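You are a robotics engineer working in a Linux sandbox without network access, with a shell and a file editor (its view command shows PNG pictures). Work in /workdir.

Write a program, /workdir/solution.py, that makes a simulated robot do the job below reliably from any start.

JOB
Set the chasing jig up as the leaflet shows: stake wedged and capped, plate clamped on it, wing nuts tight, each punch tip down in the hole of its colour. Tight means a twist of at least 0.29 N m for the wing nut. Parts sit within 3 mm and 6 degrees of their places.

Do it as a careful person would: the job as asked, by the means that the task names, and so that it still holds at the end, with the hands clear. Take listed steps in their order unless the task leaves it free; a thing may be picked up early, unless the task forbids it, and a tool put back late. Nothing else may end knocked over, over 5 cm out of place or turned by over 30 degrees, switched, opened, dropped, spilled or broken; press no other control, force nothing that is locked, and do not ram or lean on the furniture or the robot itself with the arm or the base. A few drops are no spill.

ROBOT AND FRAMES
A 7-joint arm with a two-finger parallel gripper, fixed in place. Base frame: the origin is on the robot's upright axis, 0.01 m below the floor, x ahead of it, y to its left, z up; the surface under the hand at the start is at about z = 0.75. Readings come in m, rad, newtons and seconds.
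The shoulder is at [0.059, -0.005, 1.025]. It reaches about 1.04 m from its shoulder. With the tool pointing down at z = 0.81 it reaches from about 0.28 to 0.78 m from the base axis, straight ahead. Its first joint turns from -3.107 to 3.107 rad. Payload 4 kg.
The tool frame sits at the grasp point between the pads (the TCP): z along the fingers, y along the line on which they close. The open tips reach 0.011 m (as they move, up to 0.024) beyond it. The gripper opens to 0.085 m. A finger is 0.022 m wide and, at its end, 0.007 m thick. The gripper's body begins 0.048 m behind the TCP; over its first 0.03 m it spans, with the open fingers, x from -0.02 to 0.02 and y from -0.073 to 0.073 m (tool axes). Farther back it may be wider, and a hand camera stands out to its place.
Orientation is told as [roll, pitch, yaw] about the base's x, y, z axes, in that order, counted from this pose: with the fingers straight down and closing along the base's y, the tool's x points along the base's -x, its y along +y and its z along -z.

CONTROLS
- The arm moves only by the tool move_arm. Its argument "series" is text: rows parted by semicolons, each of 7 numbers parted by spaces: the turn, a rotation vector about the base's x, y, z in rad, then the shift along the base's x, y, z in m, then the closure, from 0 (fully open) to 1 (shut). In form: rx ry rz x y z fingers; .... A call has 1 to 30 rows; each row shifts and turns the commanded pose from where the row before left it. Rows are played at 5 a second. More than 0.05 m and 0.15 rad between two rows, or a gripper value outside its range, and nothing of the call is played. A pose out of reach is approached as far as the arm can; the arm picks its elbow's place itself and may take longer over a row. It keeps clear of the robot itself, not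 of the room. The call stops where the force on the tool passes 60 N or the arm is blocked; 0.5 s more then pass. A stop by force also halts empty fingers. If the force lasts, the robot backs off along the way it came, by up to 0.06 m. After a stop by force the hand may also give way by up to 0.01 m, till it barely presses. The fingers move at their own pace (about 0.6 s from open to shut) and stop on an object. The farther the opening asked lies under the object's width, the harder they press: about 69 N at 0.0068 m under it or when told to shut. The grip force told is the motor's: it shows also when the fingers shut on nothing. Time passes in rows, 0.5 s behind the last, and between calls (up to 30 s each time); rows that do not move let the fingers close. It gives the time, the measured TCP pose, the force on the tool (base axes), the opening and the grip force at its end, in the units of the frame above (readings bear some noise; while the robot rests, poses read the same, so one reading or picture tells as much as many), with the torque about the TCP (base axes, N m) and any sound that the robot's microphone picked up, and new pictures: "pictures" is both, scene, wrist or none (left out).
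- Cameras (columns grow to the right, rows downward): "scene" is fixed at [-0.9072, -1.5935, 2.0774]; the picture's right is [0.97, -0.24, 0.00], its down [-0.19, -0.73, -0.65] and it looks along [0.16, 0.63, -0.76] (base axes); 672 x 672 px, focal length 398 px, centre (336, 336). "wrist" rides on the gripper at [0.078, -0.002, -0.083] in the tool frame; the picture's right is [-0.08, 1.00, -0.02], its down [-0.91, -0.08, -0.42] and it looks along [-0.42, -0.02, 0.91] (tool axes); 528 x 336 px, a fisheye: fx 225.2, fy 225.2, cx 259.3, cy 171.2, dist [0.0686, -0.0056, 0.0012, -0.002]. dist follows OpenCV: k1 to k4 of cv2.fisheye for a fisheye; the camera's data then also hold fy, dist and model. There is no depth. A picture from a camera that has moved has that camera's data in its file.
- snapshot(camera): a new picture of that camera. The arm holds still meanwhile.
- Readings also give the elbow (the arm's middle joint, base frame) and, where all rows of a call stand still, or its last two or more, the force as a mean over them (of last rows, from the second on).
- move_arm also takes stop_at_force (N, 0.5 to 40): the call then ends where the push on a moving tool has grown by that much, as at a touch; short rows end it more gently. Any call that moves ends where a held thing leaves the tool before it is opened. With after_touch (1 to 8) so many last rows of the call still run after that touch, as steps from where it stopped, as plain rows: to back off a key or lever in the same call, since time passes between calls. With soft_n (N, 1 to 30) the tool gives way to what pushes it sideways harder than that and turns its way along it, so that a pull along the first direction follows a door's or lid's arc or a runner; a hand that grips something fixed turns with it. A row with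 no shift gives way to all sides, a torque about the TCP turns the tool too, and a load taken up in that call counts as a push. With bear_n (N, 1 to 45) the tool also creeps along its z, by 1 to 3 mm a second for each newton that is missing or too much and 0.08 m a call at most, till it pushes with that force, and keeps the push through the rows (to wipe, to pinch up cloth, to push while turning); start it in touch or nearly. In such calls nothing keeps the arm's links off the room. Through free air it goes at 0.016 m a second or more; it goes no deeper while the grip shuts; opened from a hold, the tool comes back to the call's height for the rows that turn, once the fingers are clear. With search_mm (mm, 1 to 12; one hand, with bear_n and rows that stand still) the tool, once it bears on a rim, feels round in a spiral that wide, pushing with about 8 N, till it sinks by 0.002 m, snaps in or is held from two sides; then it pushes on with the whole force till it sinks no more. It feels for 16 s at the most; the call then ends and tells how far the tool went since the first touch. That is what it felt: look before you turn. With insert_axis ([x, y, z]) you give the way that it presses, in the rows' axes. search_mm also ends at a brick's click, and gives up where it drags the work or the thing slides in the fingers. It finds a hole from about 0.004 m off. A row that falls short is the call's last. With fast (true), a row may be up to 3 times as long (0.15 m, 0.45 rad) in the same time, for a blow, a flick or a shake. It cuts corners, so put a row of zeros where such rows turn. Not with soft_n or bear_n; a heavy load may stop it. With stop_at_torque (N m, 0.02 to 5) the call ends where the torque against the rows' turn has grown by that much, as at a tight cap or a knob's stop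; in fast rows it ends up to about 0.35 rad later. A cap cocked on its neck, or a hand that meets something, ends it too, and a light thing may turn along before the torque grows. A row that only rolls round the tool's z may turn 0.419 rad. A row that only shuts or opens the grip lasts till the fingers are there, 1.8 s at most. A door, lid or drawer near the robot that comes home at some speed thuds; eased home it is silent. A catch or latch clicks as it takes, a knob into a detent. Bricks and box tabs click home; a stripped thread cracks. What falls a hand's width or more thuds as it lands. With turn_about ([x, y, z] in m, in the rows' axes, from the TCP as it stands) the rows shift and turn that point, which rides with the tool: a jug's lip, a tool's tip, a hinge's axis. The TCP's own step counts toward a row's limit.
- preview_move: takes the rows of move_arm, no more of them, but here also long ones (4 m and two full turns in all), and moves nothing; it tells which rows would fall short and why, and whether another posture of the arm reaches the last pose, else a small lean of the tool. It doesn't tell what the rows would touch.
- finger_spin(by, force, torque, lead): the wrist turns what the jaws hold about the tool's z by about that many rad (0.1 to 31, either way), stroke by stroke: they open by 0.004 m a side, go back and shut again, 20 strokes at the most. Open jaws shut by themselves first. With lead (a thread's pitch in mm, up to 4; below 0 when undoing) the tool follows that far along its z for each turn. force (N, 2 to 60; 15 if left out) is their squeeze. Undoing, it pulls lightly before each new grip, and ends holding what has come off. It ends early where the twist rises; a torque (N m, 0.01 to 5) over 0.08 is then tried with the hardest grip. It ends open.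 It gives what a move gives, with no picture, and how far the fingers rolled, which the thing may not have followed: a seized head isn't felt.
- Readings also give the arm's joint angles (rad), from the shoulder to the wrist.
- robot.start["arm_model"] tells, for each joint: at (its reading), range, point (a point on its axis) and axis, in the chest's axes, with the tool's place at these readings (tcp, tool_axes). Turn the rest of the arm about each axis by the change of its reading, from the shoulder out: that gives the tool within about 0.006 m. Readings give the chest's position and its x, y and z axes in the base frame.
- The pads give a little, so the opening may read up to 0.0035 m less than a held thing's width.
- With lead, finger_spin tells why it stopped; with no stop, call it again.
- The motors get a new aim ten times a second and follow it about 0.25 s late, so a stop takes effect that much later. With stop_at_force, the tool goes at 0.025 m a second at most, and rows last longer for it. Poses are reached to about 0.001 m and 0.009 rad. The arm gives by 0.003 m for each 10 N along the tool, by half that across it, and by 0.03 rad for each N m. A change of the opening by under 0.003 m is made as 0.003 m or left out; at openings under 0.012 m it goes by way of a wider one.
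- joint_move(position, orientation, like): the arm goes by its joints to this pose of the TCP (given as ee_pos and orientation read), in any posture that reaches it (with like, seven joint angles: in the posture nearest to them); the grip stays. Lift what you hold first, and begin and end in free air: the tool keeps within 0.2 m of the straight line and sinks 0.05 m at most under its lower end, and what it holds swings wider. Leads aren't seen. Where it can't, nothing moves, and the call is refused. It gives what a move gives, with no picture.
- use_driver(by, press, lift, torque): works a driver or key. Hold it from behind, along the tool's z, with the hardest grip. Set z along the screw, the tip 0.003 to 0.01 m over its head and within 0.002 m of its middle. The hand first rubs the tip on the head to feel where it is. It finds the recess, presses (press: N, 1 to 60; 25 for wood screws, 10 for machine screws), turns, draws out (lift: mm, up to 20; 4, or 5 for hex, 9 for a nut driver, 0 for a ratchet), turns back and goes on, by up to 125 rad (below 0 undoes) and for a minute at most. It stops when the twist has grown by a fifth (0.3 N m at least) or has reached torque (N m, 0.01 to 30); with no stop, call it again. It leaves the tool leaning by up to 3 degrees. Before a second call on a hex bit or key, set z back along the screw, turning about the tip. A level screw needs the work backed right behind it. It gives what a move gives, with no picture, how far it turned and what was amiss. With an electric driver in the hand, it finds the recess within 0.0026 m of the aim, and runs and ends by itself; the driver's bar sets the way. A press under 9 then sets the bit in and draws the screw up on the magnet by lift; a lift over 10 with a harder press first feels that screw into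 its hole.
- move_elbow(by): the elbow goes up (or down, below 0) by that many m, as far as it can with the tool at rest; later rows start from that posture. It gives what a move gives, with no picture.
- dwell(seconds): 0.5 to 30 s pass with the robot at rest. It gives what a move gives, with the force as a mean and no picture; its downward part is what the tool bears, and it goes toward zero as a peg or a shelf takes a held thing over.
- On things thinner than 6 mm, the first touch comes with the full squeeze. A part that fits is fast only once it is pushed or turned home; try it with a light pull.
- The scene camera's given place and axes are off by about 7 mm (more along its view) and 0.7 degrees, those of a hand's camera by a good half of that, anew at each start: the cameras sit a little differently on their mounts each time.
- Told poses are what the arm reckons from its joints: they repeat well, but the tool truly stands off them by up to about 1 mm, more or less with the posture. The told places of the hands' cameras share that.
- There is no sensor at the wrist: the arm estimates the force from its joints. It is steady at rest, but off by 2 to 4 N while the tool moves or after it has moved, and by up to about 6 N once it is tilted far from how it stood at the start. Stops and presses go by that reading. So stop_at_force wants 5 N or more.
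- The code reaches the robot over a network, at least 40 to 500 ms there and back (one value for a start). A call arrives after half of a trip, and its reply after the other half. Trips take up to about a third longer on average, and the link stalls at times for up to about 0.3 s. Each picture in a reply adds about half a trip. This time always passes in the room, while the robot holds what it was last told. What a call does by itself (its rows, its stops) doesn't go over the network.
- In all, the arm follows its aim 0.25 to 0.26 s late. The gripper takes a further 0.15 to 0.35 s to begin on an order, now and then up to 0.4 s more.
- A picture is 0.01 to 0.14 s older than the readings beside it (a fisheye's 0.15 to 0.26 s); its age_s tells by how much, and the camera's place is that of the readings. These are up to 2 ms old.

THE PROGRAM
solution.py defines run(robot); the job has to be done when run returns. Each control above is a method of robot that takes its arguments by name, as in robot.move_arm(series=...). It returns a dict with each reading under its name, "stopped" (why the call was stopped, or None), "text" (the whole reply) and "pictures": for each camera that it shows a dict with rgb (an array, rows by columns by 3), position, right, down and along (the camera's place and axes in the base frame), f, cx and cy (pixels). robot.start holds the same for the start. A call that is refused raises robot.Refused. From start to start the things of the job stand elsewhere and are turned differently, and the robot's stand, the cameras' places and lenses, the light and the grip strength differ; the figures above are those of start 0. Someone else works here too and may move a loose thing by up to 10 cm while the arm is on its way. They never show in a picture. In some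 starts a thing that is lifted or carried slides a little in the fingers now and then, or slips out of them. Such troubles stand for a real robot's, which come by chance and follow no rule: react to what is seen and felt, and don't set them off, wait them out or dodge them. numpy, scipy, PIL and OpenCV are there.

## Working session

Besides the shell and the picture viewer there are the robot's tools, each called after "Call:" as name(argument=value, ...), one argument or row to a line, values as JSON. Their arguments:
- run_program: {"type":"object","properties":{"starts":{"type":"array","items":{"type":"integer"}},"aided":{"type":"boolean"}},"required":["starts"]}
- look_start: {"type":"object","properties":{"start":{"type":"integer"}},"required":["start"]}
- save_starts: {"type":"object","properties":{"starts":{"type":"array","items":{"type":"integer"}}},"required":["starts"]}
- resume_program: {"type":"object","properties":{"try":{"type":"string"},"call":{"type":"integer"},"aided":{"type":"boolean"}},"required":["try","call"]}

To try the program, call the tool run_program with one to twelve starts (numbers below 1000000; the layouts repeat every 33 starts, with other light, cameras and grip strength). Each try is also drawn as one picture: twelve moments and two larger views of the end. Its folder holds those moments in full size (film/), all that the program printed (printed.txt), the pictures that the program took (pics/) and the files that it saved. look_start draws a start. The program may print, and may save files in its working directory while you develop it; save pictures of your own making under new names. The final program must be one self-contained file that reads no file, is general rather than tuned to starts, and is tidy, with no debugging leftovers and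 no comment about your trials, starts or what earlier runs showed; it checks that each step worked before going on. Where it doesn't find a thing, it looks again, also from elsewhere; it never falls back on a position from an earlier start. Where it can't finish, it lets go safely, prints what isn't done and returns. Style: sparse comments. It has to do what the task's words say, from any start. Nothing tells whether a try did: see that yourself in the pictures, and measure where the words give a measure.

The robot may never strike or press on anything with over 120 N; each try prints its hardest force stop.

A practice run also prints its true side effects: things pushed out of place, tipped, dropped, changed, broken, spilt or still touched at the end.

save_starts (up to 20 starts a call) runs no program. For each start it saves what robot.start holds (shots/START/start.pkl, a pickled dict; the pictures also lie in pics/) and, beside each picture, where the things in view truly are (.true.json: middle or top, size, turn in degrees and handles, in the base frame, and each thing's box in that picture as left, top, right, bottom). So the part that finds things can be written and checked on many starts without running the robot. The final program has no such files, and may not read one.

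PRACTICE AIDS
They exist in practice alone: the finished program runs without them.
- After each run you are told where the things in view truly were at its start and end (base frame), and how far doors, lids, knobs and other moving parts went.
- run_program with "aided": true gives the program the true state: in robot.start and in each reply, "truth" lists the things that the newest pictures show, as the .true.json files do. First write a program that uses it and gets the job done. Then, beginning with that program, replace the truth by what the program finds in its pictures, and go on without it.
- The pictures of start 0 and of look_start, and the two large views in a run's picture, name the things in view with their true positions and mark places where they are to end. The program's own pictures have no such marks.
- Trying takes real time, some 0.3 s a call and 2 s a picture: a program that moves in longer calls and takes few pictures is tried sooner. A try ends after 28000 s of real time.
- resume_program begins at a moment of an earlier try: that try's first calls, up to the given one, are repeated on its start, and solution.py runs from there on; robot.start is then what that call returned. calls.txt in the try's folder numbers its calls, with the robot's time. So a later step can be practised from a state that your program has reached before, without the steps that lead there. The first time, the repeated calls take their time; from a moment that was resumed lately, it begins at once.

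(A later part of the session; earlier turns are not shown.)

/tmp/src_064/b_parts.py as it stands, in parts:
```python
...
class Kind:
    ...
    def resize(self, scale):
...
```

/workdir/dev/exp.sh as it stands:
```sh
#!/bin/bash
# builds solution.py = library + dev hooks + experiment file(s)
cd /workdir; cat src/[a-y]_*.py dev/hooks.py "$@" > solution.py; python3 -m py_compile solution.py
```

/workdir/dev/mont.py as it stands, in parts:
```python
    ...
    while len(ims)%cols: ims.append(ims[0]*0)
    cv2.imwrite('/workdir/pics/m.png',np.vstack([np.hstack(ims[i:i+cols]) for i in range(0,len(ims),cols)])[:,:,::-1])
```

Call:
run_program(
  starts=[3056,3058,3059,3060,3061,3062,3063,3064,3065,3066,3067,3068],
)

```text
start 3056: the program ran to its end; ended at 1561 s after 731 calls; force stops 0; side effects: none; picture: runs/066_start3056/film.png
truly, at the start (base frame, m): round steel stake middle [0.616, 0.108, 0.788], turned 105.0 degrees; pale wedge middle [0.324, 0.397, 0.759], turned 126.0 degrees; leather cap middle [0.638, 0.401, 0.758], turned 118.0 degrees; fish scale plate middle [0.384, 0.219, 0.758], turned 17.0 degrees; clamp dog middle [0.272, -0.055, 0.754], turned -102.0 degrees; clamp dog middle [0.374, -0.347, 0.754], turned 90.0 degrees; clamp dog middle [0.293, -0.211, 0.754], turned 44.0 degrees; red banded punch middle [0.426, -0.452, 0.805], turned -160.0 degrees; yellow banded punch middle [0.443, -0.41, 0.805], turned -38.0 degrees; green banded punch middle [0.476, -0.326, 0.805], turned 159.0 degrees; blue banded punch middle [0.459, -0.368, 0.805], turned 96.0 degrees; wing nut middle [0.318, -0.308, 0.757], turned 146.0 degrees; wing nut middle [0.533, -0.393, 0.757], turned -40.0 degrees; stake keeper middle [0.555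, 0.245, 0.769], turned -106.0 degrees; leaflet middle [0.797, 0.018, 0.887], turned -97.0 degrees
truly, at the end (base frame, m): pale wedge middle [0.409, -0.014, 0.806], turned -91.0 degrees; fish scale plate middle [0.428, -0.014, 0.877], turned -15.0 degrees; clamp dog middle [0.527, -0.016, 0.892], turned -1.0 degrees; clamp dog middle [0.377, -0.099, 0.892], turned -121.0 degrees; clamp dog middle [0.381, 0.074, 0.892], turned 119.0 degrees; red banded punch middle [0.371, -0.18, 0.823], turned -142.0 degrees; yellow banded punch middle [0.419, -0.182, 0.823], turned 24.0 degrees; green banded punch middle [0.467, -0.182, 0.823], turned 137.0 degrees; blue banded punch middle [0.513, -0.182, 0.823], turned 120.0 degrees; wing nut middle [0.38, 0.075, 0.908], turned 113.0 degrees; wing nut middle [0.529, -0.016, 0.908], turned 99.0 degrees; wing nut middle [0.376, -0.1, 0.908], turned 93.0 degrees; stake keeper middle [0.555, 0.245, 0.769], turned -106.0 degrees; leaflet middle [0.797, 0.018, 0.887], turned -97.0 degrees
Wing nut tightened with 0.75 N m.
Wing nut tightened with 0.75 N m.
Wing nut tightened with 0.84 N m.
The chasing jig is set up.

start 3058: the program ran to its end; ended at 1493 s after 761 calls; force stops 0; side effects: none; picture: runs/066_start3058/film.png
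truly, at the start (base frame, m): round steel stake middle [0.358, 0.829, 0.766], turned -144.0 degrees; pale wedge middle [0.278, 0.737, 0.74], turned 102.0 degrees; leather cap middle [0.492, 0.593, 0.738], turned 95.0 degrees; fish scale plate middle [0.143, 0.596, 0.739], turned -19.0 degrees; clamp dog middle [0.303, 0.285, 0.735], turned 166.0 degrees; clamp dog middle [0.68, 0.358, 0.735], turned -31.0 degrees; clamp dog middle [0.46, 0.13, 0.735], turned -81.0 degrees; red banded punch middle [0.746, 0.199, 0.782], turned -72.0 degrees; yellow banded punch middle [0.68, 0.249, 0.782], turned 91.0 degrees; green banded punch middle [0.713, 0.224, 0.782], turned -1.0 degrees; blue banded punch middle [0.646, 0.273, 0.782], turned 45.0 degrees; wing nut middle [0.59, 0.158, 0.737], turned 127.0 degrees; wing nut middle [0.728, 0.087, 0.737], turned -118.0 degrees; wing nut middle [0.615, 0.461, 0.737], turned -87.0 degrees
truly, at the end (base frame, m): pale wedge middle [0.395, 0.408, 0.782], turned -48.0 degrees; fish scale plate middle [0.407, 0.42, 0.847], turned -22.0 degrees; clamp dog middle [0.322, 0.447, 0.861], turned 162.0 degrees; clamp dog middle [0.476, 0.48, 0.861], turned 42.0 degrees; clamp dog middle [0.428, 0.33, 0.861], turned -78.0 degrees; red banded punch middle [0.476, 0.274, 0.798], turned -84.0 degrees; yellow banded punch middle [0.507, 0.301, 0.798], turned 140.0 degrees; green banded punch middle [0.539, 0.331, 0.798], turned 18.0 degrees; blue banded punch middle [0.571, 0.361, 0.798], turned 63.0 degrees; wing nut middle [0.321, 0.447, 0.876], turned -103.0 degrees; wing nut middle [0.428, 0.329, 0.876], turned -111.0 degrees; wing nut middle [0.476, 0.481, 0.876], turned -112.0 degrees; stake keeper middle [0.337, 0.613, 0.749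], turned -36.0 degrees; punch stand middle [0.696, 0.236, 0.754], turned -37.0 degrees
Wing nut tightened with 0.87 N m.
Wing nut tightened with 0.60 N m.
Wing nut tightened with 0.82 N m.
The chasing jig is set up.

start 3059: the program ran to its end; ended at 2097 s after 892 calls; force stops 0; side effects: cb nut2 on the floor; picture: runs/066_start3059/film.png
truly, at the start (base frame, m): round steel stake middle [0.221, 0.676, 0.788], turned 78.0 degrees; pale wedge middle [0.118, 0.653, 0.759], turned 49.0 degrees; leather cap middle [0.038, 0.604, 0.757], turned -17.0 degrees; fish scale plate middle [0.15, 0.47, 0.758], turned 110.0 degrees; clamp dog middle [0.667, 0.234, 0.753], turned -115.0 degrees; clamp dog middle [0.334, 0.126, 0.753], turned 9.0 degrees; clamp dog middle [0.594, 0.341, 0.753], turned 102.0 degrees; red banded punch middle [0.652, -0.005, 0.806], turned -51.0 degrees; yellow banded punch middle [0.579, 0.051, 0.806], turned 64.0 degrees; green banded punch middle [0.542, 0.08, 0.806], turned -105.0 degrees; blue banded punch middle [0.615, 0.023, 0.806], turned 137.0 degrees; wing nut middle [0.313, 0.195, 0.756], turned -14.0 degrees; wing nut middle [0.525, -0.025, 0.756], turned 169.0 degrees; wing nut middle [0.387, 0.062, 0.756], turned -172.0 degrees; punch stand middle [0.597, 0.037, 0.775], turned -38.0 degrees
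truly, at the end (base frame, m): pale wedge middle [0.375, 0.301, 0.807], turned -57.0 degrees; fish scale plate middle [0.391, 0.313, 0.88], turned 56.0 degrees; clamp dog middle [0.398, 0.211, 0.895], turned -87.0 degrees; clamp dog middle [0.3, 0.357, 0.895], turned 153.0 degrees; clamp dog middle [0.476, 0.367, 0.895], turned 34.0 degrees; red banded punch middle [0.652, -0.005, 0.806], turned -51.0 degrees; yellow banded punch middle [0.579, 0.051, 0.806], turned 64.0 degrees; green banded punch middle [0.542, 0.08, 0.806], turned -105.0 degrees; blue banded punch middle [0.615, 0.023, 0.806], turned 137.0 degrees; wing nut middle [0.478, 0.368, 0.911], turned -66.0 degrees; wing nut middle [0.299, 0.358, 0.911], turned -65.0 degrees; wing nut middle [1.316, -0.263, 0.019], turned 138.0 degrees; leaflet middle [0.675, 0.522, 0.878], turned -54.0 degrees; chasing beater middle [0.852, 0.12, 0.767], turned -75.0 degrees; punch stand middle [0.597, 0.037, 0.775], turned -38.0 degrees
Wing nut tightened with 0.84 N m.
Wing nut tightened with 0.77 N m.
Stopped because the wing nut was not gripped. Not done: start wing nut 3, tighten wing nut 3, rack punch 1, rack punch 2, rack punch 3, rack punch 4, check the clamped plate.

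start 3060: the program ran to its end; ended at 1684 s after 846 calls; force stops 0; side effects: none; picture: runs/066_start3060/film.png
truly, at the start (base frame, m): round steel stake middle [0.171, 0.775, 0.773], turned -56.0 degrees; pale wedge middle [0.429, 0.675, 0.743], turned -152.0 degrees; leather cap middle [0.251, 0.663, 0.741], turned -166.0 degrees; fish scale plate middle [0.149, 0.552, 0.742], turned 165.0 degrees; clamp dog middle [0.511, 0.185, 0.737], turned -169.0 degrees; clamp dog middle [0.562, 0.144, 0.737], turned 50.0 degrees; clamp dog middle [0.481, 0.024, 0.737], turned 151.0 degrees; red banded punch middle [0.653, 0.286, 0.79], turned -87.0 degrees; yellow banded punch middle [0.714, 0.16, 0.79], turned 132.0 degrees; green banded punch middle [0.673, 0.244, 0.79], turned -148.0 degrees; blue banded punch middle [0.693, 0.202, 0.79], turned -138.0 degrees; wing nut middle [0.323, 0.197, 0.74], turned 65.0 degrees; wing nut middle [0.624, -0.046, 0.74], turned -32.0 degrees; wing nut middle [0.565, -0.125, 0.74], turned -11.0 degrees; stake keeper middle [0.35, 0.593, 0.753], turned -66.0 degrees
truly, at the end (base frame, m): pale wedge middle [0.364, 0.37, 0.791], turned -58.0 degrees; fish scale plate middle [0.382, 0.38, 0.865], turned 152.0 degrees; clamp dog middle [0.468, 0.435, 0.881], turned 32.0 degrees; clamp dog middle [0.29, 0.429, 0.881], turned 151.0 degrees; clamp dog middle [0.386, 0.277, 0.881], turned -87.0 degrees; red banded punch middle [0.427, 0.204, 0.81], turned -77.0 degrees; yellow banded punch middle [0.469, 0.23, 0.81], turned 169.0 degrees; green banded punch middle [0.511, 0.256, 0.81], turned -109.0 degrees; blue banded punch middle [0.551, 0.282, 0.81], turned -131.0 degrees; wing nut middle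 [0.47, 0.436, 0.898], turned 68.0 degrees; wing nut middle [0.289, 0.429, 0.898], turned -104.0 degrees; wing nut middle [0.385, 0.276, 0.898], turned -117.0 degrees; stake keeper middle [0.35, 0.593, 0.753], turned -66.0 degrees
Wing nut tightened with 0.82 N m.
Wing nut tightened with 0.63 N m.
Wing nut tightened with 0.79 N m.
The chasing jig is set up.

start 3061: the program ran to its end; ended at 1593 s after 836 calls; force stops 0; side effects: none; picture: runs/066_start3061/film.png
truly, at the start (base frame, m): round steel stake middle [0.504, 0.389, 0.788], turned -89.0 degrees; pale wedge middle [0.377, 0.586, 0.758], turned 46.0 degrees; leather cap middle [0.264, 0.595, 0.757], turned -23.0 degrees; fish scale plate middle [0.079, 0.463, 0.757], turned 120.0 degrees; clamp dog middle [0.533, -0.051, 0.753], turned -161.0 degrees; clamp dog middle [0.595, -0.1, 0.753], turned -59.0 degrees; clamp dog middle [0.233, 0.238, 0.753], turned 91.0 degrees; red banded punch middle [0.748, 0.113, 0.805], turned 84.0 degrees; yellow banded punch middle [0.687, 0.182, 0.805], turned 53.0 degrees; green banded punch middle [0.657, 0.216, 0.805], turned 95.0 degrees; blue banded punch middle [0.718, 0.148, 0.805], turned -37.0 degrees; wing nut middle [0.305, 0.106, 0.756], turned -31.0 degrees; stake keeper middle [0.334, 0.504, 0.768], turned -43.0 degrees
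truly, at the end (base frame, m): pale wedge middle [0.361, 0.269, 0.805], turned -52.0 degrees; fish scale plate middle [0.376, 0.281, 0.878], turned -114.0 degrees; clamp dog middle [0.283, 0.319, 0.894], turned 158.0 degrees; clamp dog middle [0.39, 0.181, 0.894], turned -82.0 degrees; clamp dog middle [0.457, 0.343, 0.894], turned 38.0 degrees; red banded punch middle [0.438, 0.113, 0.824], turned 96.0 degrees; yellow banded punch middle [0.476, 0.143, 0.824], turned 96.0 degrees; green banded punch middle [0.514, 0.172, 0.824], turned 89.0 degrees; blue banded punch middle [0.551, 0.202, 0.824], turned -24.0 degrees; wing nut middle [0.39, 0.179, 0.91], turned 136.0 degrees; wing nut middle [0.281, 0.319, 0.91], turned -15.0 degrees; wing nut middle [0.457, 0.343, 0.91], turned 156.0 degrees; stake keeper middle [0.334, 0.504, 0.768], turned -43.0 degrees; punch stand middle [0.703, 0.165, 0.775], turned -49.0 degrees
Wing nut tightened with 0.81 N m.
Wing nut tightened with 0.96 N m.
Wing nut tightened with 0.82 N m.
The chasing jig is set up.

start 3062: the program ran to its end; ended at 1667 s after 738 calls; force stops 0; side effects: none; picture: runs/066_start3062/film.png
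truly, at the start (base frame, m): round steel stake middle [0.759, 0.313, 0.779], turned 81.0 degrees; pale wedge middle [0.688, 0.408, 0.752], turned -93.0 degrees; leather cap middle [0.576, 0.49, 0.751], turned 172.0 degrees; fish scale plate middle [0.528, 0.269, 0.751], turned 18.0 degrees; clamp dog middle [0.364, 0.017, 0.747], turned 10.0 degrees; clamp dog middle [0.721, -0.171, 0.747], turned -151.0 degrees; clamp dog middle [0.333, -0.182, 0.747], turned 115.0 degrees; red banded punch middle [0.514, -0.374, 0.795], turned 51.0 degrees; yellow banded punch middle [0.52, -0.333, 0.795], turned 8.0 degrees; green banded punch middle [0.527, -0.291, 0.795], turned 153.0 degrees; blue banded punch middle [0.534, -0.25, 0.795], turned -5.0 degrees; wing nut middle [0.3, -0.371, 0.75], turned -105.0 degrees; wing nut middle [0.517, -0.177, 0.75], turned -128.0 degrees; wing nut middle [0.643, -0.478, 0.75], turned 68.0 degrees; stake keeper middle [0.736, 0.185, 0.761], turned -55.0 degrees
truly, at the end (base frame, m): fish scale plate middle [0.527, 0.035, 0.862], turned 3.0 degrees; clamp dog middle [0.502, 0.125, 0.876], turned 106.0 degrees; clamp dog middle [0.617, 0.013, 0.876], turned -14.0 degrees; clamp dog middle [0.463, -0.03, 0.876], turned -134.0 degrees; red banded punch middle [0.44, -0.104, 0.812], turned 76.0 degrees; yellow banded punch middle [0.484, -0.114, 0.812], turned 19.0 degrees; green banded punch middle [0.526, -0.125, 0.812], turned -146.0 degrees; blue banded punch middle [0.569, -0.135, 0.812], turned 4.0 degrees; wing nut middle [0.501, 0.126, 0.891], turned -9.0 degrees; wing nut middle [0.618, 0.013, 0.891], turned -19.0 degrees; wing nut middle [0.462, -0.032, 0.891], turned 137.0 degrees; stake keeper middle [0.736, 0.185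, 0.761], turned -55.0 degrees
Wing nut tightened with 0.75 N m.
Wing nut tightened with 0.68 N m.
Wing nut tightened with 0.89 N m.
The chasing jig is set up.

start 3063: the program ran to its end; ended at 1441 s after 726 calls; force stops 0; side effects: none; picture: runs/066_start3063/film.png
truly, at the start (base frame, m): round steel stake middle [0.451, 0.66, 0.78], turned 10.0 degrees; pale wedge middle [0.196, 0.697, 0.753], turned 15.0 degrees; leather cap middle [0.332, 0.758, 0.752], turned -62.0 degrees; fish scale plate middle [0.266, 0.489, 0.752], turned -150.0 degrees; clamp dog middle [0.424, 0.133, 0.748], turned 7.0 degrees; clamp dog middle [0.64, -0.028, 0.748], turned -105.0 degrees; clamp dog middle [0.654, 0.357, 0.748], turned -172.0 degrees; red banded punch middle [0.693, 0.079, 0.795], turned -4.0 degrees; yellow banded punch middle [0.654, 0.153, 0.795], turned -14.0 degrees; green banded punch middle [0.713, 0.043, 0.795], turned 161.0 degrees; blue banded punch middle [0.674, 0.116, 0.795], turned -53.0 degrees; wing nut middle [0.533, 0.072, 0.751], turned -8.0 degrees; wing nut middle [0.301, 0.313, 0.751], turned -97.0 degrees; wing nut middle [0.799, 0.082, 0.751], turned -37.0 degrees; punch stand middle [0.683, 0.098, 0.768], turned -62.0 degrees
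truly, at the end (base frame, m): pale wedge middle [0.422, 0.336, 0.796], turned -53.0 degrees; fish scale plate middle [0.437, 0.347, 0.862], turned -159.0 degrees; clamp dog middle [0.352, 0.384, 0.876], turned 157.0 degrees; clamp dog middle [0.448, 0.256, 0.876], turned -84.0 degrees; clamp dog middle [0.508, 0.402, 0.876], turned 36.0 degrees; red banded punch middle [0.489, 0.194, 0.813], turned 5.0 degrees; yellow banded punch middle [0.525, 0.22, 0.813], turned -6.0 degrees; green banded punch middle [0.56, 0.246, 0.813], turned -179.0 degrees; blue banded punch middle [0.594, 0.272, 0.813], turned -37.0 degrees; wing nut middle [0.35, 0.384, 0.891], turned 16.0 degrees; wing nut middle [0.51, 0.403, 0.891], turned -177.0 degrees; wing nut middle [0.447, 0.255, 0.891], turned 164.0 degrees; stake keeper middle [0.374, 0.624, 0.762], turned 8.0 degrees
Wing nut tightened with 0.61 N m.
Wing nut tightened with 0.76 N m.
Wing nut tightened with 0.83 N m.
The chasing jig is set up.

start 3064: the program ran to its end; ended at 1670 s after 748 calls; force stops 0; side effects: none; picture: runs/066_start3064/film.png
truly, at the start (base frame, m): round steel stake middle [0.171, 0.666, 0.77], turned 22.0 degrees; pale wedge middle [-0.128, 0.728, 0.744], turned -177.0 degrees; fish scale plate middle [0.006, 0.821, 0.743], turned 103.0 degrees; clamp dog middle [0.451, 0.405, 0.739], turned 180.0 degrees; clamp dog middle [0.439, 0.179, 0.739], turned -20.0 degrees; clamp dog middle [0.502, 0.54, 0.739], turned -114.0 degrees; red banded punch middle [0.589, 0.321, 0.786], turned -149.0 degrees; blue banded punch middle [0.556, 0.347, 0.786], turned 163.0 degrees; wing nut middle [0.564, 0.436, 0.741], turned -43.0 degrees; wing nut middle [0.263, 0.285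, 0.741], turned -167.0 degrees; wing nut middle [0.428, 0.29, 0.741], turned -78.0 degrees
truly, at the end (base frame, m): fish scale plate middle [0.242, 0.507, 0.853], turned 166.0 degrees; clamp dog middle [0.153, 0.529, 0.867], turned 166.0 degrees; clamp dog middle [0.269, 0.419, 0.867], turned -73.0 degrees; clamp dog middle [0.305, 0.575, 0.867], turned 47.0 degrees; red banded punch middle [0.321, 0.366, 0.803], turned -126.0 degrees; yellow banded punch middle [0.35, 0.397, 0.803], turned -34.0 degrees; green banded punch middle [0.381, 0.428, 0.803], turned -71.0 degrees; blue banded punch middle [0.411, 0.461, 0.803], turned 173.0 degrees; wing nut middle [0.306, 0.575, 0.882], turned 175.0 degrees; wing nut middle [0.152, 0.529, 0.882], turned 14.0 degrees; wing nut middle [0.269, 0.418, 0.882], turned 171.0 degrees; stake keeper middle [0.121, 0.724, 0.753], turned -24.0 degrees
Wing nut tightened with 0.86 N m.
Wing nut tightened with 0.68 N m.
Wing nut tightened with 0.76 N m.
The chasing jig is set up.

start 3065: the program ran to its end; ended at 1560 s after 725 calls; force stops 0; side effects: none; picture: runs/066_start3065/film.png
truly, at the start (base frame, m): round steel stake middle [0.808, -0.227, 0.778], turned 117.0 degrees; pale wedge middle [0.83, -0.002, 0.749], turned 116.0 degrees; leather cap middle [0.851, -0.119, 0.748], turned -147.0 degrees; fish scale plate middle [0.605, -0.005, 0.748], turned -51.0 degrees; clamp dog middle [0.345, -0.179, 0.744], turned -38.0 degrees; clamp dog middle [0.259, -0.5, 0.744], turned 135.0 degrees; clamp dog middle [0.289, -0.402, 0.744], turned 155.0 degrees; red banded punch middle [0.311, -0.595, 0.794], turned 150.0 degrees; yellow banded punch middle [0.438, -0.552, 0.794], turned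 -64.0 degrees; green banded punch middle [0.396, -0.567, 0.794], turned -137.0 degrees; blue banded punch middle [0.353, -0.581, 0.794], turned 8.0 degrees; wing nut middle [0.185, -0.612, 0.747], turned -173.0 degrees; wing nut middle [0.172, -0.409, 0.747], turned -180.0 degrees; wing nut middle [0.36, -0.49, 0.747], turned 87.0 degrees; punch stand middle [0.374, -0.574, 0.765], turned -161.0 degrees
truly, at the end (base frame, m): 
Wing nut tightened with 0.82 N m.
Wing nut tightened with 0.78 N m.
Stopped because the wing nut is not where it was. Not done: start wing nut 3, tighten wing nut 3, rack punch 1, rack punch 2, rack punch 3, rack punch 4, check the clamped plate.

start 3066: the program ran to its end; ended at 637 s after 227 calls; force stops 0; side effects: none; picture: runs/066_start3066/film.png
truly, at the start (base frame, m): round steel stake middle [0.305, 0.654, 0.775], turned 67.0 degrees; pale wedge middle [-0.096, 0.755, 0.749], turned -19.0 degrees; leather cap middle [0.057, 0.773, 0.748], turned -29.0 degrees; fish scale plate middle [0.04, 0.593, 0.748], turned 51.0 degrees; clamp dog middle [0.532, 0.219, 0.744], turned -99.0 degrees; clamp dog middle [0.295, 0.204, 0.744], turned 46.0 degrees; clamp dog middle [0.399, 0.306, 0.744], turned 151.0 degrees; red banded punch middle [0.578, 0.344, 0.791], turned 32.0 degrees; yellow banded punch middle [0.646, 0.297, 0.791], turned 105.0 degrees; green banded punch middle [0.612, 0.321, 0.791], turned 103.0 degrees; blue banded punch middle [0.544, 0.367, 0.791], turned 43.0 degrees; wing nut middle [0.694, 0.183, 0.747], turned 58.0 degrees
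truly, at the end (base frame, m): round steel stake middle [0.246, 0.448, 0.806], turned 134.0 degrees; pale wedge middle [-0.015, 0.698, 0.745], turned 46.0 degrees; leather cap middle [0.057, 0.773, 0.748], turned -29.0 degrees; fish scale plate middle [0.042, 0.591, 0.748], turned 51.0 degrees; clamp dog middle [0.532, 0.219, 0.744], turned -99.0 degrees; clamp dog middle [0.295, 0.204, 0.744], turned 46.0 degrees; clamp dog middle [0.399, 0.306, 0.744], turned 151.0 degrees; wing nut middle [0.533, 0.125, 0.747], turned 108.0 degrees; wing nut middle [0.463, 0.129, 0.747], turned -13.0 degrees; stake keeper middle [0.171, 0.733, 0.758], turned 7.0 degrees
Stopped because the wedge was not gripped. Not done: feed the wedge, drive the wedge, cap the stake, lay the plate, centre the plate, set dog 1, set dog 2, set dog 3, start wing nut 1, tighten wing nut 1, start wing nut 2, tighten wing nut 2, start wing nut 3, tighten wing nut 3, rack punch 1, rack punch 2, rack punch 3, rack punch 4, check the clamped plate.

start 3067: the program ran to its end; ended at 1118 s after 365 calls; force stops 0; side effects: none; picture: runs/066_start3067/film.png
truly, at the start (base frame, m): round steel stake middle [0.55, 0.373, 0.779], turned -120.0 degrees; pale wedge middle [0.035, 0.694, 0.749], turned 139.0 degrees; leather cap middle [0.342, 0.809, 0.747], turned 156.0 degrees; fish scale plate middle [0.127, 0.534, 0.747], turned -29.0 degrees; clamp dog middle [0.401, 0.121, 0.743], turned -140.0 degrees; clamp dog middle [0.671, 0.304, 0.743], turned -56.0 degrees; clamp dog middle [0.63, -0.039, 0.743], turned -74.0 degrees; red banded punch middle [0.566, 0.2, 0.796], turned 18.0 degrees; yellow banded punch middle [0.584, 0.157, 0.796], turned -123.0 degrees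; green banded punch middle [0.603, 0.113, 0.796], turned 116.0 degrees; blue banded punch middle [0.621, 0.07, 0.796], turned -149.0 degrees; wing nut middle [0.473, 0.103, 0.746], turned 3.0 degrees; wing nut middle [0.219, 0.289, 0.746], turned -142.0 degrees; wing nut middle [0.545, 0.444, 0.746], turned -51.0 degrees
truly, at the end (base frame, m): round steel stake middle [0.343, 0.366, 0.814], turned -53.0 degrees; pale wedge middle [0.328, 0.354, 0.798], turned -54.0 degrees; leather cap middle [0.343, 0.366, 0.852], turned 87.0 degrees; fish scale plate middle [0.205, 0.534, 0.77], turned -34.0 degrees; clamp dog middle [0.401, 0.121, 0.743], turned -140.0 degrees; clamp dog middle [0.671, 0.304, 0.743], turned -56.0 degrees; clamp dog middle [0.63, -0.039, 0.743], turned -74.0 degrees; red banded punch middle [0.566, 0.2, 0.796], turned 18.0 degrees; yellow banded punch middle [0.584, 0.157, 0.796], turned -123.0 degrees; green banded punch middle [0.603, 0.113, 0.796], turned 116.0 degrees; blue banded punch middle [0.621, 0.07, 0.796], turned -149.0 degrees; wing nut middle [0.473, 0.103, 0.746], turned 3.0 degrees; wing nut middle [0.219, 0.289, 0.746], turned -142.0 degrees; wing nut middle [0.545, 0.444, 0.746], turned -51.0 degrees; punch stand middle [0.594, 0.135, 0.765], turned -67.0 degrees
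Stopped because no plate was found. Not done: lay the plate, centre the plate, set dog 1, set dog 2, set dog 3, start wing nut 1, tighten wing nut 1, start wing nut 2, tighten wing nut 2, start wing nut 3, tighten wing nut 3, rack punch 1, rack punch 2, rack punch 3, rack punch 4, check the clamped plate.

start 3068: the program ran to its end; ended at 1523 s after 760 calls; force stops 0; side effects: none; picture: runs/066_start3068/film.png
truly, at the start (base frame, m): round steel stake middle [0.681, 0.113, 0.772], turned -110.0 degrees; pale wedge middle [0.667, 0.259, 0.744], turned 53.0 degrees; leather cap middle [0.513, 0.39, 0.742], turned 118.0 degrees; fish scale plate middle [0.438, 0.237, 0.743], turned -34.0 degrees; clamp dog middle [0.321, -0.524, 0.738], turned -102.0 degrees; clamp dog middle [0.461, -0.534, 0.738], turned -169.0 degrees; clamp dog middle [0.529, -0.258, 0.738], turned 52.0 degrees; red banded punch middle [0.375, -0.444, 0.789], turned 0.0 degrees; yellow banded punch middle [0.396, -0.405, 0.789], turned -28.0 degrees; green banded punch middle [0.417, -0.366, 0.789], turned 23.0 degrees; blue banded punch middle [0.437, -0.327, 0.789], turned -39.0 degrees; wing nut middle [0.201, -0.381, 0.741], turned -99.0 degrees; wing nut middle [0.315, 0.023, 0.741], turned 12.0 degrees; wing nut middle [0.4, -0.233, 0.741], turned -9.0 degrees; stake keeper middle [0.594, 0.158, 0.753], turned -144.0 degrees
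truly, at the end (base frame, m): pale wedge middle [0.436, -0.012, 0.789], turned -102.0 degrees; fish scale plate middle [0.455, -0.015, 0.859], turned -60.0 degrees; clamp dog middle [0.424, 0.078, 0.874], turned 108.0 degrees; clamp dog middle [0.39, -0.086, 0.874], turned -132.0 degrees; clamp dog middle [0.55, -0.035, 0.874], turned -12.0 degrees; red banded punch middle [0.37, -0.165, 0.807], turned 31.0 degrees; yellow banded punch middle [0.414, -0.174, 0.807], turned 33.0 degrees; green banded punch middle [0.46, -0.183, 0.807], turned -6.0 degrees; blue banded punch middle [0.506, -0.193, 0.807], turned -27.0 degrees; wing nut middle [0.389, -0.088, 0.889], turned 79.0 degrees; wing nut middle [0.551, -0.035, 0.889], turned 81.0 degrees; wing nut middle [0.424, 0.078, 0.889], turned -80.0 degrees; stake keeper middle [0.594, 0.158, 0.753], turned -144.0 degrees; leaflet middle [0.849, -0.011, 0.871], turned -101.0 degrees
Wing nut tightened with 0.94 N m.
Wing nut tightened with 0.69 N m.
Wing nut tightened with 1.00 N m.
The chasing jig is set up.
```

```bash
cd /workdir && grep -n '#D$' src/*.py | cut -c1-220; cat dev/hooks.py; ls runs/066_start3059 | head; ls runs/066_start3059/pics | wc -l; head -20 runs/066_start3059/calls.txt | cut -c1-200
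```

```text
src/e_arm.py:131:        self.force = np.array(reply["ft_force"])  #D
src/e_arm.py:192:                log('REFUSED', len(rows), a.round(2), b.round(2))  #D
src/f_bench.py:146:        for score, seen in found[:1]: log('sighted', thing.kind.name, reach, round(score, 2), describe(seen), round((seen.floor - self.z) / MM), terr(seen))  #D
src/f_bench.py:165:                    thing.score = score  #D
src/h_look.py:101:            log('no way', bool(stops), arm.reply['stopped'])  #D
src/h_look.py:148:                    log('band look', thing.hole)  #D
src/h_look.py:149:        log('stock', [(t.kind.name, t.hole if t.kind is PUNCH else round(t.score, 2)) for t in bench.loose])  #D
src/h_look.py:174:            log('  slant', describe(thing), terr(thing))  #D
src/h_look.py:179:        log('punch', round(score, 2), self.bench.likeness(punch, [view]).round(2), terr(seen))  #D
src/i_handle.py:84:        log('plan', kind.name, round(cost, 2))  #D
src/i_handle.py:94:                log('  detour', targets.__name__, round(cost, 2))  #D
src/i_handle.py:121:        log('dragged', thing.kind.name, round(left / MM, 1), (shift / MM).round(), 'lean', round(lean(T) / DEG), arm.force)  #D
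src/i_handle.py:131:        log('hover', kind.name, round(score, 2), ((seen.middle - thing.middle) / MM).round(1), terr(seen))  #D
src/i_handle.py:143:            hold = self.held.hold  #D
src/i_handle.py:146:            self.held.ref = (_calls[0], hold)  #D
src/i_handle.py:147:            log('ref', ((self.held.hold - hold)[:3, 3] / MM).round(1), terr(Thing(kind, arm.tool @ self.held.hold)))  #D
src/i_handle.py:162:            log('touch', round((arm.tool - grasp.tool)[2, 3] / MM, 1), arm.force)  #D
src/i_handle.py:165:        log('gripped', thing.kind.name, round((arm.gap - grasp.width) / MM, 1), arm.reply['grip_force'], 'lean', round(lean(arm.tool) / DEG))  #D
src/i_handle.py:193:        keep_case(self, view)  #D
src/i_handle.py:200:        log('reseat', held.thing.kind.name, round(still, 2), round(merit, 2), (view.tool[:3, :3] @ apply(hold - held.hold, held.thing.kind.middle) / MM).round(1), (rotvec(hold @ inv(held.hold)) / DEG)
src/i_handle.py:203:            log('   SLID', terr(Thing(held.thing.kind, view.tool @ held.hold)))  #D
src/i_handle.py:205:        draw(view, [held.thing])  #D
src/i_handle.py:217:            log('DROPPED', held.thing.kind.name, 'at', held.thing.middle - self.bench.z * EZ, 'from', held.origin[:2, 3])  #D
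src/i_handle.py:240:        log('set down', round((self.arm.tool - self.held.tool_for(target))[2, 3] / MM, 1))  #D
src/i_handle.py:248:        log('jig shift', (fit.x / MM).round(1), round(fit.quality, 2))  #D
src/i_handle.py:264:            log('pressed', round(left / MM, 1), ((arm.tool - home)[:3, 3] / MM).round(1), arm.force)  #D
src/i_handle.py:269:                log('searched', round(left / MM, 1), ((arm.tool - home)[:3, 3] / MM).round(1), arm.force)  #D
src/j_job.py:43:            log('confirm', thing.kind.name, round(score, 2), ((seen.T - goal)[:3, 3] / MM).round(1), terr(Thing(thing.kind, goal)))  #D
src/j_job.py:44:            draw(view, [Thing(thing.kind, goal)])  #D
src/j_job.py:77:        log('pushed', thing.kind.name, round(left / MM, 1), arm.force, 'lean', round(lean(T) / DEG))  #D
src/j_job.py:109:        keep_case(self, self.arm.look())  #D
src/j_job.py:110:        log('plate', terr(Thing(PLATE, self.arm.tool @ self.held.hold)), self.arm.gap, self.arm.tool[:3, 2])  #D
src/j_job.py:113:        log('plate down', round(left / MM, 1), self.arm.force)  #D
src/j_job.py:128:            log('plate at', round(score, 2), (off / MM).round(1), terr(seen))  #D
src/j_job.py:148:        log('on stud', round(score, 2), ((T - seat)[:3, 3] / MM).round(1), terr(Thing(NUT, T)))  #D
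src/j_job.py:149:        draw(view, [Thing(NUT, T)])  #D
src/j_job.py:183:            log('stroke', round(stroke, 1), free, round(arm.torque - np.mean(idle), 2), round(arm.gap / MM, 1), arm.joints[[0, 6]])  #D
src/j_job.py:192:        log('twists', np.round(twists, 2))  #D
src/j_job.py:196:        log('borne', round(borne, 2))  #D
src/j_job.py:239:                log('TROUBLE', error)  #D
src/j_job.py:256:    robot = Spy(robot)  #D
src/j_job.py:259:    steps = dev_begin(job, steps)  #D
src/j_job.py:262:            dev_step(job, steps)  #D
src/j_job.py:267:        log(traceback.format_exc(-2))  #D
src/j_job.py:270:    dev_end(job)  #D

# ---- dev hooks
import pickle, time
np.set_printoptions(precision=4,suppress=True,linewidth=200)
_log=open('log.txt','w'); _calls=[0]; _truth=[None]
def log(*a): print('[%d]'%_calls[0],*a,file=_log,flush=True)
class Spy:
    def __init__(s,r): s._r=r; s.start=r.start; s.Refused=r.Refused; s._f=open('trace.txt','w'); _truth[0]=r.start.get('truth')
    def __getattr__(s,n):
        f=getattr(s._r,n)
        def g(**k):
            _calls[0]+=1
            try: d=f(**k)
            except s.Refused as e:
                print(_calls[0],n,'REFUSED',e,file=s._f,flush=True); raise
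            if d.get('truth'): _truth[0]=d['truth']
            o={a:b for a,b in k.items() if a!='series'}
            if 'series' in k:
                r=np.array([[float(x) for x in row.split()] for row in k['series'].split(';')]); o['n']=len(r); o['d']=(r[:,3:6].sum(0)*1000).round(1).tolist(); o['g']=round(float(85*(1-r[-1,6])),1)
            skip=('text','truth','pictures','chest position','chest axes','elbow','wrist','scene','time')
            print(_calls[0],n,o,'->',' '.join(f'{a[:12]}={b}' for a,b in d.items() if a not in skip and b is not None),file=s._f,flush=True)
            return d
        return g
_look=Arm.look
def _saved_look(self):
    v=_look(self); v.n=_calls[0]
    w=dict(self.reply['pictures']['wrist']); w['png']=cv2.imencode('.png',w.pop('rgb'))[1]
    pickle.dump(dict(w=w,tool=v.tool,gap=v.gap,mount=v.optics.mount.copy(),green=v.optics.green,truth=self.reply.get('truth')),open('v%04d.pkl'%_calls[0],'wb'))
    return v
Arm.look=_saved_look
def truth(name): return [t for t in _truth[0] or [] if name in t['name']]
def tr(name,near=None):
    L=truth(name)
    if near is not None and L: L=[min(L,key=lambda t:norm(np.array(t['centre'])-near))]
    return [(t['centre'],t['yaw'],t['tilt'],t['foot_top_z']) for t in L]
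TN={'keeper':'keeper','stake':'steel','wedge':'wedge','cap':'cap','plate':'plate','dog':'dog','wing nut':'nut','punch stand':'stand','punch':'banded'}
def terr(t):
    L=[x for x in _truth[0] or [] if TN[t.kind.name] in x['name']]
    if not L: return ''
    x=min(L,key=lambda x:norm(x['centre']-t.middle)); y=yaw_of(t.T) if abs(t.T[2,2])>.7 else bearing(t.T[:3,2])
    return '| err %s yaw %.1f tilt %s %s'%(((t.middle-x['centre'])*1000).round(1),wrap(y-x['yaw']*DEG,np.pi/2)/DEG,x['tilt'],x['name'][:3] if t.kind is PUNCH else '')
def describe(t): return 'rest %d/%d'%(round(np.arccos(np.clip(t.T[2,2],-1,1))/DEG),0 if upright(t.T) else round(np.arctan2(t.T[2,1],-t.T[2,0])/DEG))
def draw(view,things):
    pickle.dump((JIG.mm/MM,[(t.kind.name,t.T) for t in things]),open('d%04d.pkl'%view.n,'wb'))
import zlib,base64,traceback
def save_state(job,i):
    b=job.bench; th=lambda L:[(t.kind.name,{k:v for k,v in vars(t).items() if k!='kind'}) for t in L]
    d=dict(i=i,s=JIG.mm/MM,optics=vars(job.arm.optics),closure=job.arm.closure,job={k:v for k,v in vars(job).items() if k not in('arm','bench','views','held')},
        bench={k:v for k,v in vars(b).items() if k not in('grid','placed','loose')},placed=th(b.placed),loose=th(b.loose),
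        views=[({k:x for k,x in vars(v).items() if k in('told','tool','gap','focal','centre','lens','n')},cv2.imencode('.jpg',v.rgb.astype(np.uint8))[1]) for v in job.views])
    open('state_%02d_%d.bin'%(i,_calls[0]),'wb').write(base64.b64encode(zlib.compress(pickle.dumps(d))))
def load_state(job,text):
    d=pickle.loads(zlib.decompress(base64.b64decode(text))); K={k.name:k for k in KINDS}
    for k in KINDS: k.resize(d['s'])
    def th(L):
        out=[Thing(K[n],v['T']) for n,v in L]
        for t,(n,v) in zip(out,L): vars(t).update(v)
        return out
    vars(job.arm.optics).update(d['optics']); job.arm.closure=d['closure']; vars(job).update(d['job'])
    job.bench=Bench.__new__(Bench); job.bench.grid=level_grid(d['bench']['jig'][:3,3],0.85,CELL); vars(job.bench).update(d['bench']); job.bench.placed=th(d['placed']); job.bench.loose=th(d['loose']); job.views=[]
    for a,j in d['views']:
        v=View.__new__(View); vars(v).update(a); v.rgb=cv2.imdecode(j,1).astype(np.float32); v.optics=job.arm.optics; job.views.append(v)
    if 'ring_colours' in d['job']:
        job.bench.ring_colours=unit(np.array(d['job']['ring_colours']))
        for t in job.bench.loose:
            if t.kind is PUNCH: t.hole=job.bench.hole_for(t,job.views)
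    if 'odd' not in d['bench']: job.bench.chart(job.views)
    return d['i']
STATE=None

def keep_case(job,view):
    h=job.held
    pickle.dump(dict(s=JIG.mm/MM,kind=h.thing.kind.name,hold=h.hold,ref=getattr(h,'ref',None),n=view.n,others=[(t.kind.name,t.T) for t in job.bench.others(h.thing)]),open('c%04d.pkl'%view.n,'wb'))
LAST=99
def dev_begin(job,steps):
    return steps[:LAST][load_state(job,STATE) if STATE else 0:]
def dev_step(job,steps):
    i=[n for n,_ in job.steps()].index(steps[0][0])
    if i==1: log('jig',job.bench.jig[:3,3],yaw_of(job.bench.jig)/DEG,JIG.mm/MM)
    if i>1: save_state(job,i)
    log('=====',i,steps[0][0],'t',job.arm.reply['time'],'cpu',round(time.process_time()))
def dev_end(job):
    log('===== end t',job.arm.reply['time'])
    if _truth[0] and job.bench:
        with contextlib.suppress(Trouble):
            job.arm.jaws(OPEN); job.look_down(apply(job.bench.jig,[0,-.03,.1]),(.3,))
        for t in job.bench.placed[1:]: log('END',t.kind.name,terr(t))
calls.txt
film
film.png
pics
printed.txt
solution.py
446
1 4.6 s joint_move
2 9.2 s joint_move
3 10.1 s move_arm
4 17.9 s joint_move
5 18.7 s move_arm
6 23.4 s joint_move
7 24.2 s move_arm
8 26.4 s joint_move
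9 27.2 s move_arm
10 30.4 s joint_move
11 31.3 s move_arm
12 35.0 s joint_move
13 35.8 s move_arm
14 37.9 s joint_move
15 38.8 s move_arm
16 43.2 s joint_move
17 44.0 s move_arm
18 46.9 s joint_move
19 47.7 s move_arm
20 51.3 s joint_move
```

View /workdir/runs/066_start3059/film.png

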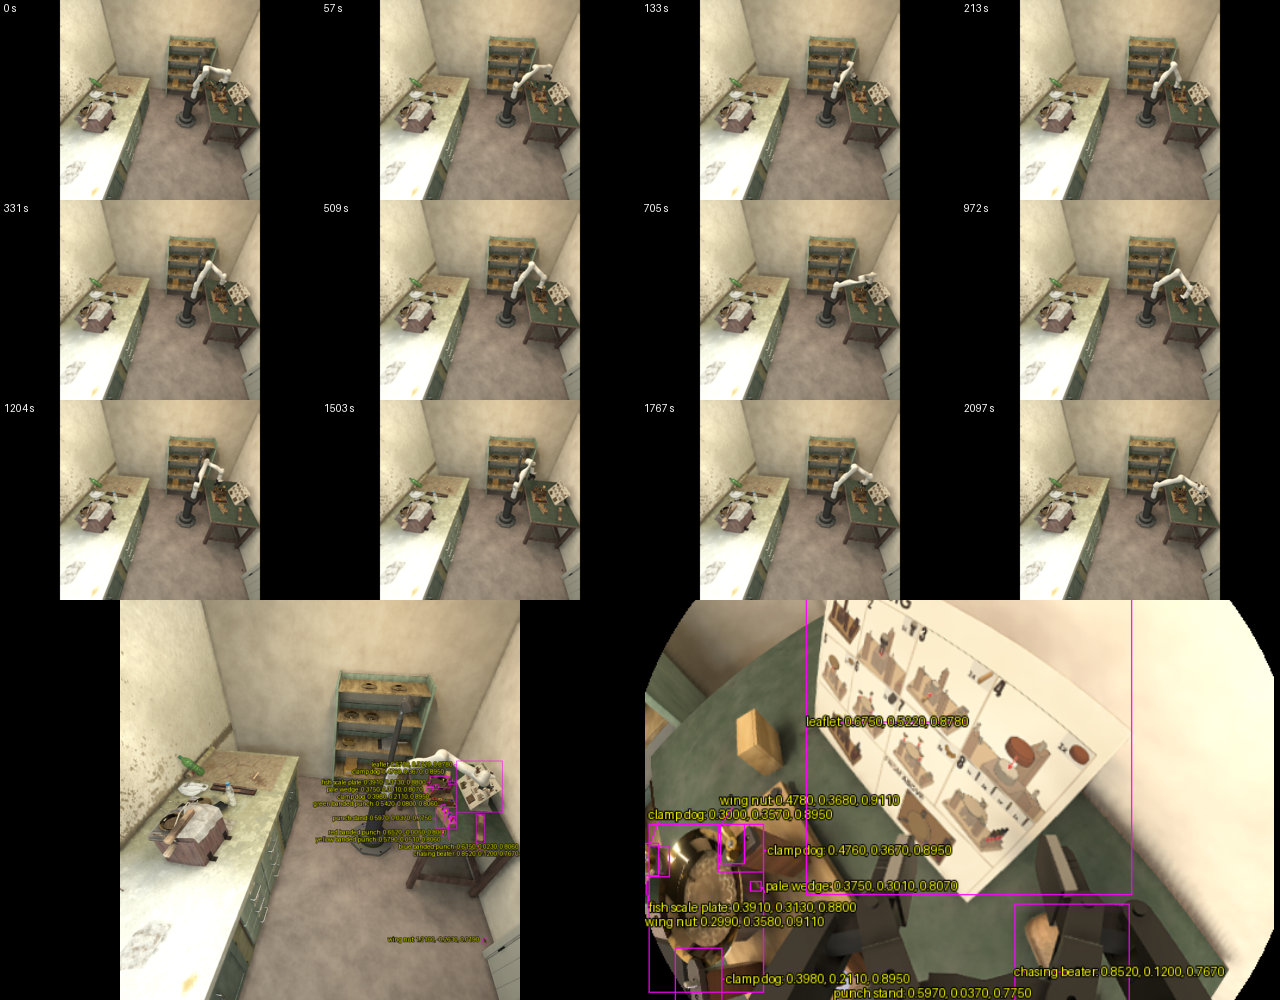

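```bash
cd /workdir && cp solution.py dev/final_066.py && ls runs/066_start3059/pics | head -8; ls runs/066_start3059/pics | grep png | tr '\n' ' ' | sed 's/_wrist.png//g'; echo; cat runs/066_start3059/pics/$(ls runs/066_start3059/pics | grep json | sed -n 50p); echo; grep -v -E "move_arm$|joint_move$" runs/066_start3059/calls.txt | head -30; cat dev/show.py; cat dev/res.sh; cat dev/lg.sh; cat dev/tr.sh
```

```text
000_scene.json
000_scene.png
000_wrist.json
000_wrist.png
004_wrist.json
004_wrist.png
007_wrist.json
007_wrist.png
000_scene.png 000 004 007 010 012 015 017 020 023 025 028 031 033 036 038 041 043 047 052 057 064 068 077 083 086 089 093 098 107 124 129 133 136 145 152 156 161 183 195 206 218 222 225 228 238 244 249 253 258 266 272 278 282 287 296 303 307 310 316 319 327 333 335 339 344 353 358 362 366 374 381 387 454 458 461 467 471 480 489 493 496 504 506 508 510 512 517 519 521 523 525 527 529 531 535 539 542 546 554 559 561 567 572 580 588 592 597 605 612 616 677 681 684 686 688 690 693 695 698 700 702 704 706 708 710 712 718 722 724 726 731 733 735 737 739 742 744 746 749 751 753 755 757 759 761 763 766 768 770 772 774 776 778 780 783 785 787 789 791 794 797 799 801 803 805 807 810 812 815 817 820 822 824 826 830 832 834 837 841 843 845 847 851 853 856 858 863 865 867 869 872 875 877 881 885 887 889 892 895 900 902 904 906 908 910 912 915 918 920 922 924 926 928 930 932 934 936 938 940 942 944 950 
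{"position": [0.4287, 0.1398, 0.8417], "right": [0.1355, -0.9908, -0.0087], "down": [-0.7532, -0.1087, 0.6488], "along": [-0.6438, -0.0814, -0.7609], "f": 241.9, "cx": 265.9, "cy": 170.0, "fy": 242.0, "dist": [0.0436, -0.0078, 0.0004, -0.0012], "model": "fisheye", "age_s": 0.217}
# usage: show.py RUN cols zoom [view numbers...]
exec(open('/workdir/dev/util.py').read())
r=rundir(sys.argv[1]); fs=[f'{r}/v{int(n):04d}.pkl' for n in sys.argv[4:]] or sorted(glob.glob(r+'/v*.pkl'))
V=[loadview(f) for f in fs]; sheet([overlay(v,[],float(sys.argv[3])) for v in V],int(sys.argv[2]),labels=[v.n for v in V])
#!/bin/bash
# res.sh RUNDIR STEP [extra files] : builds solution.py that resumes from the saved state
cd /workdir; f=$(ls runs/$1/state_$2_*.bin | head -1); echo "STATE='$(cat $f)'" > /tmp/state.py; shift; shift
dev/exp.sh /tmp/state.py "$@"; echo $f
#!/bin/bash
# lg.sh RUNDIR from to [width]
awk -F'[][]' -v a=$2 -v b=$3 '$2>=a && $2<=b' /workdir/runs/$1/log.txt | grep -v "stroke" | sed 's/np.float64//g;s/np.int64//g' | cut -c1-${4:-150}
#!/bin/bash
# tr.sh START sed-range
sed -n "$2" $(/workdir/dev/d.sh $1)/trace.txt | sed -E 's/orientation=[^]]*\] //; s/mean force=[^]]*\] //; s/the force on the tool changed.*got//; s/([0-9]\.[0-9]{4})[0-9]+/\1/g; s/finger_gap/gap/; s/ft_force/F/; s/joint angles/q/; s/grip_force/g/' | cut -c1-${3:-300}
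```

```bash
cd /workdir && cat > dev/pp.py <<'EOF'
# usage: pp.py RUNDIR cols zoom n1 n2 ... (or a-b) : sheet of a try's own pictures
import sys,glob,cv2,numpy as np,re
d='/workdir/runs/'+sys.argv[1]; cols=int(sys.argv[2]); z=float(sys.argv[3])
have=sorted(int(re.findall(r'(\d+)_wrist',f)[0]) for f in glob.glob(d+'/pics/*_wrist.png')); N=[]
for a in sys.argv[4:]:
    if '-' in a: lo,hi=map(int,a.split('-')); N+=[n for n in have if lo<=n<=hi]
    else: N.append(int(a))
I=[]
for n in N:
    im=cv2.resize(cv2.imread(d+'/pics/%03d_wrist.png'%n),None,fx=z,fy=z,interpolation=cv2.INTER_AREA if z<1 else cv2.INTER_CUBIC)
    cv2.putText(im,str(n),(3,16),0,.55,(0,255,255),2); I.append(im)
while len(I)%cols: I.append(0*I[0])
cv2.imwrite('/workdir/pics/m.png',np.vstack([np.hstack(I[i:i+cols]) for i in range(0,len(I),cols)]))
EOF
python3 dev/pp.py 066_start3059 4 0.7 454-519; sed -n '425,490p' runs/066_start3059/calls.txt | tr '\n' ';'
```

```text
425 820.7 s move_arm;426 821.9 s move_arm;427 822.7 s move_arm;428 824.6 s joint_move;429 826.6 s joint_move;430 828.3 s joint_move;431 830.5 s joint_move;432 831.7 s move_arm;433 832.5 s move_arm;434 834.9 s move_arm;435 836.2 s move_arm;436 837.4 s move_arm;437 838.6 s move_arm;438 840.6 s joint_move;439 843.1 s joint_move;440 844.8 s joint_move;441 845.6 s move_arm;442 846.4 s move_arm;443 848.0 s move_arm;444 861.5 s joint_move;445 862.7 s move_arm;446 863.6 s move_arm;447 866.1 s move_arm;448 867.4 s move_arm;449 868.2 s move_arm;450 869.4 s move_arm;451 871.1 s move_arm;452 873.0 s joint_move;453 874.3 s move_arm;454 875.9 s move_arm;455 878.0 s joint_move;456 878.9 s move_arm;457 885.0 s joint_move;458 885.8 s move_arm;459 889.0 s joint_move;460 889.8 s move_arm;461 895.8 s joint_move;462 896.6 s move_arm;463 902.1 s joint_move;464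 902.9 s move_arm;465 908.7 s move_arm;466 911.4 s joint_move;467 914.1 s joint_move;468 915.0 s move_arm;469 918.7 s joint_move;470 919.5 s move_arm;471 924.7 s joint_move;472 925.5 s move_arm;473 928.4 s joint_move;474 929.3 s move_arm;475 931.7 s joint_move;476 932.5 s move_arm;477 936.0 s joint_move;478 936.9 s move_arm;479 940.5 s joint_move;480 941.5 s move_arm;481 945.7 s joint_move;482 946.5 s move_arm;483 971.8 s joint_move;484 972.8 s move_arm;485 973.6 s move_arm;486 975.4 s move_arm;487 980.1 s joint_move;488 981.1 s move_arm;489 982.0 s move_arm;490 985.6 s move_arm;
```

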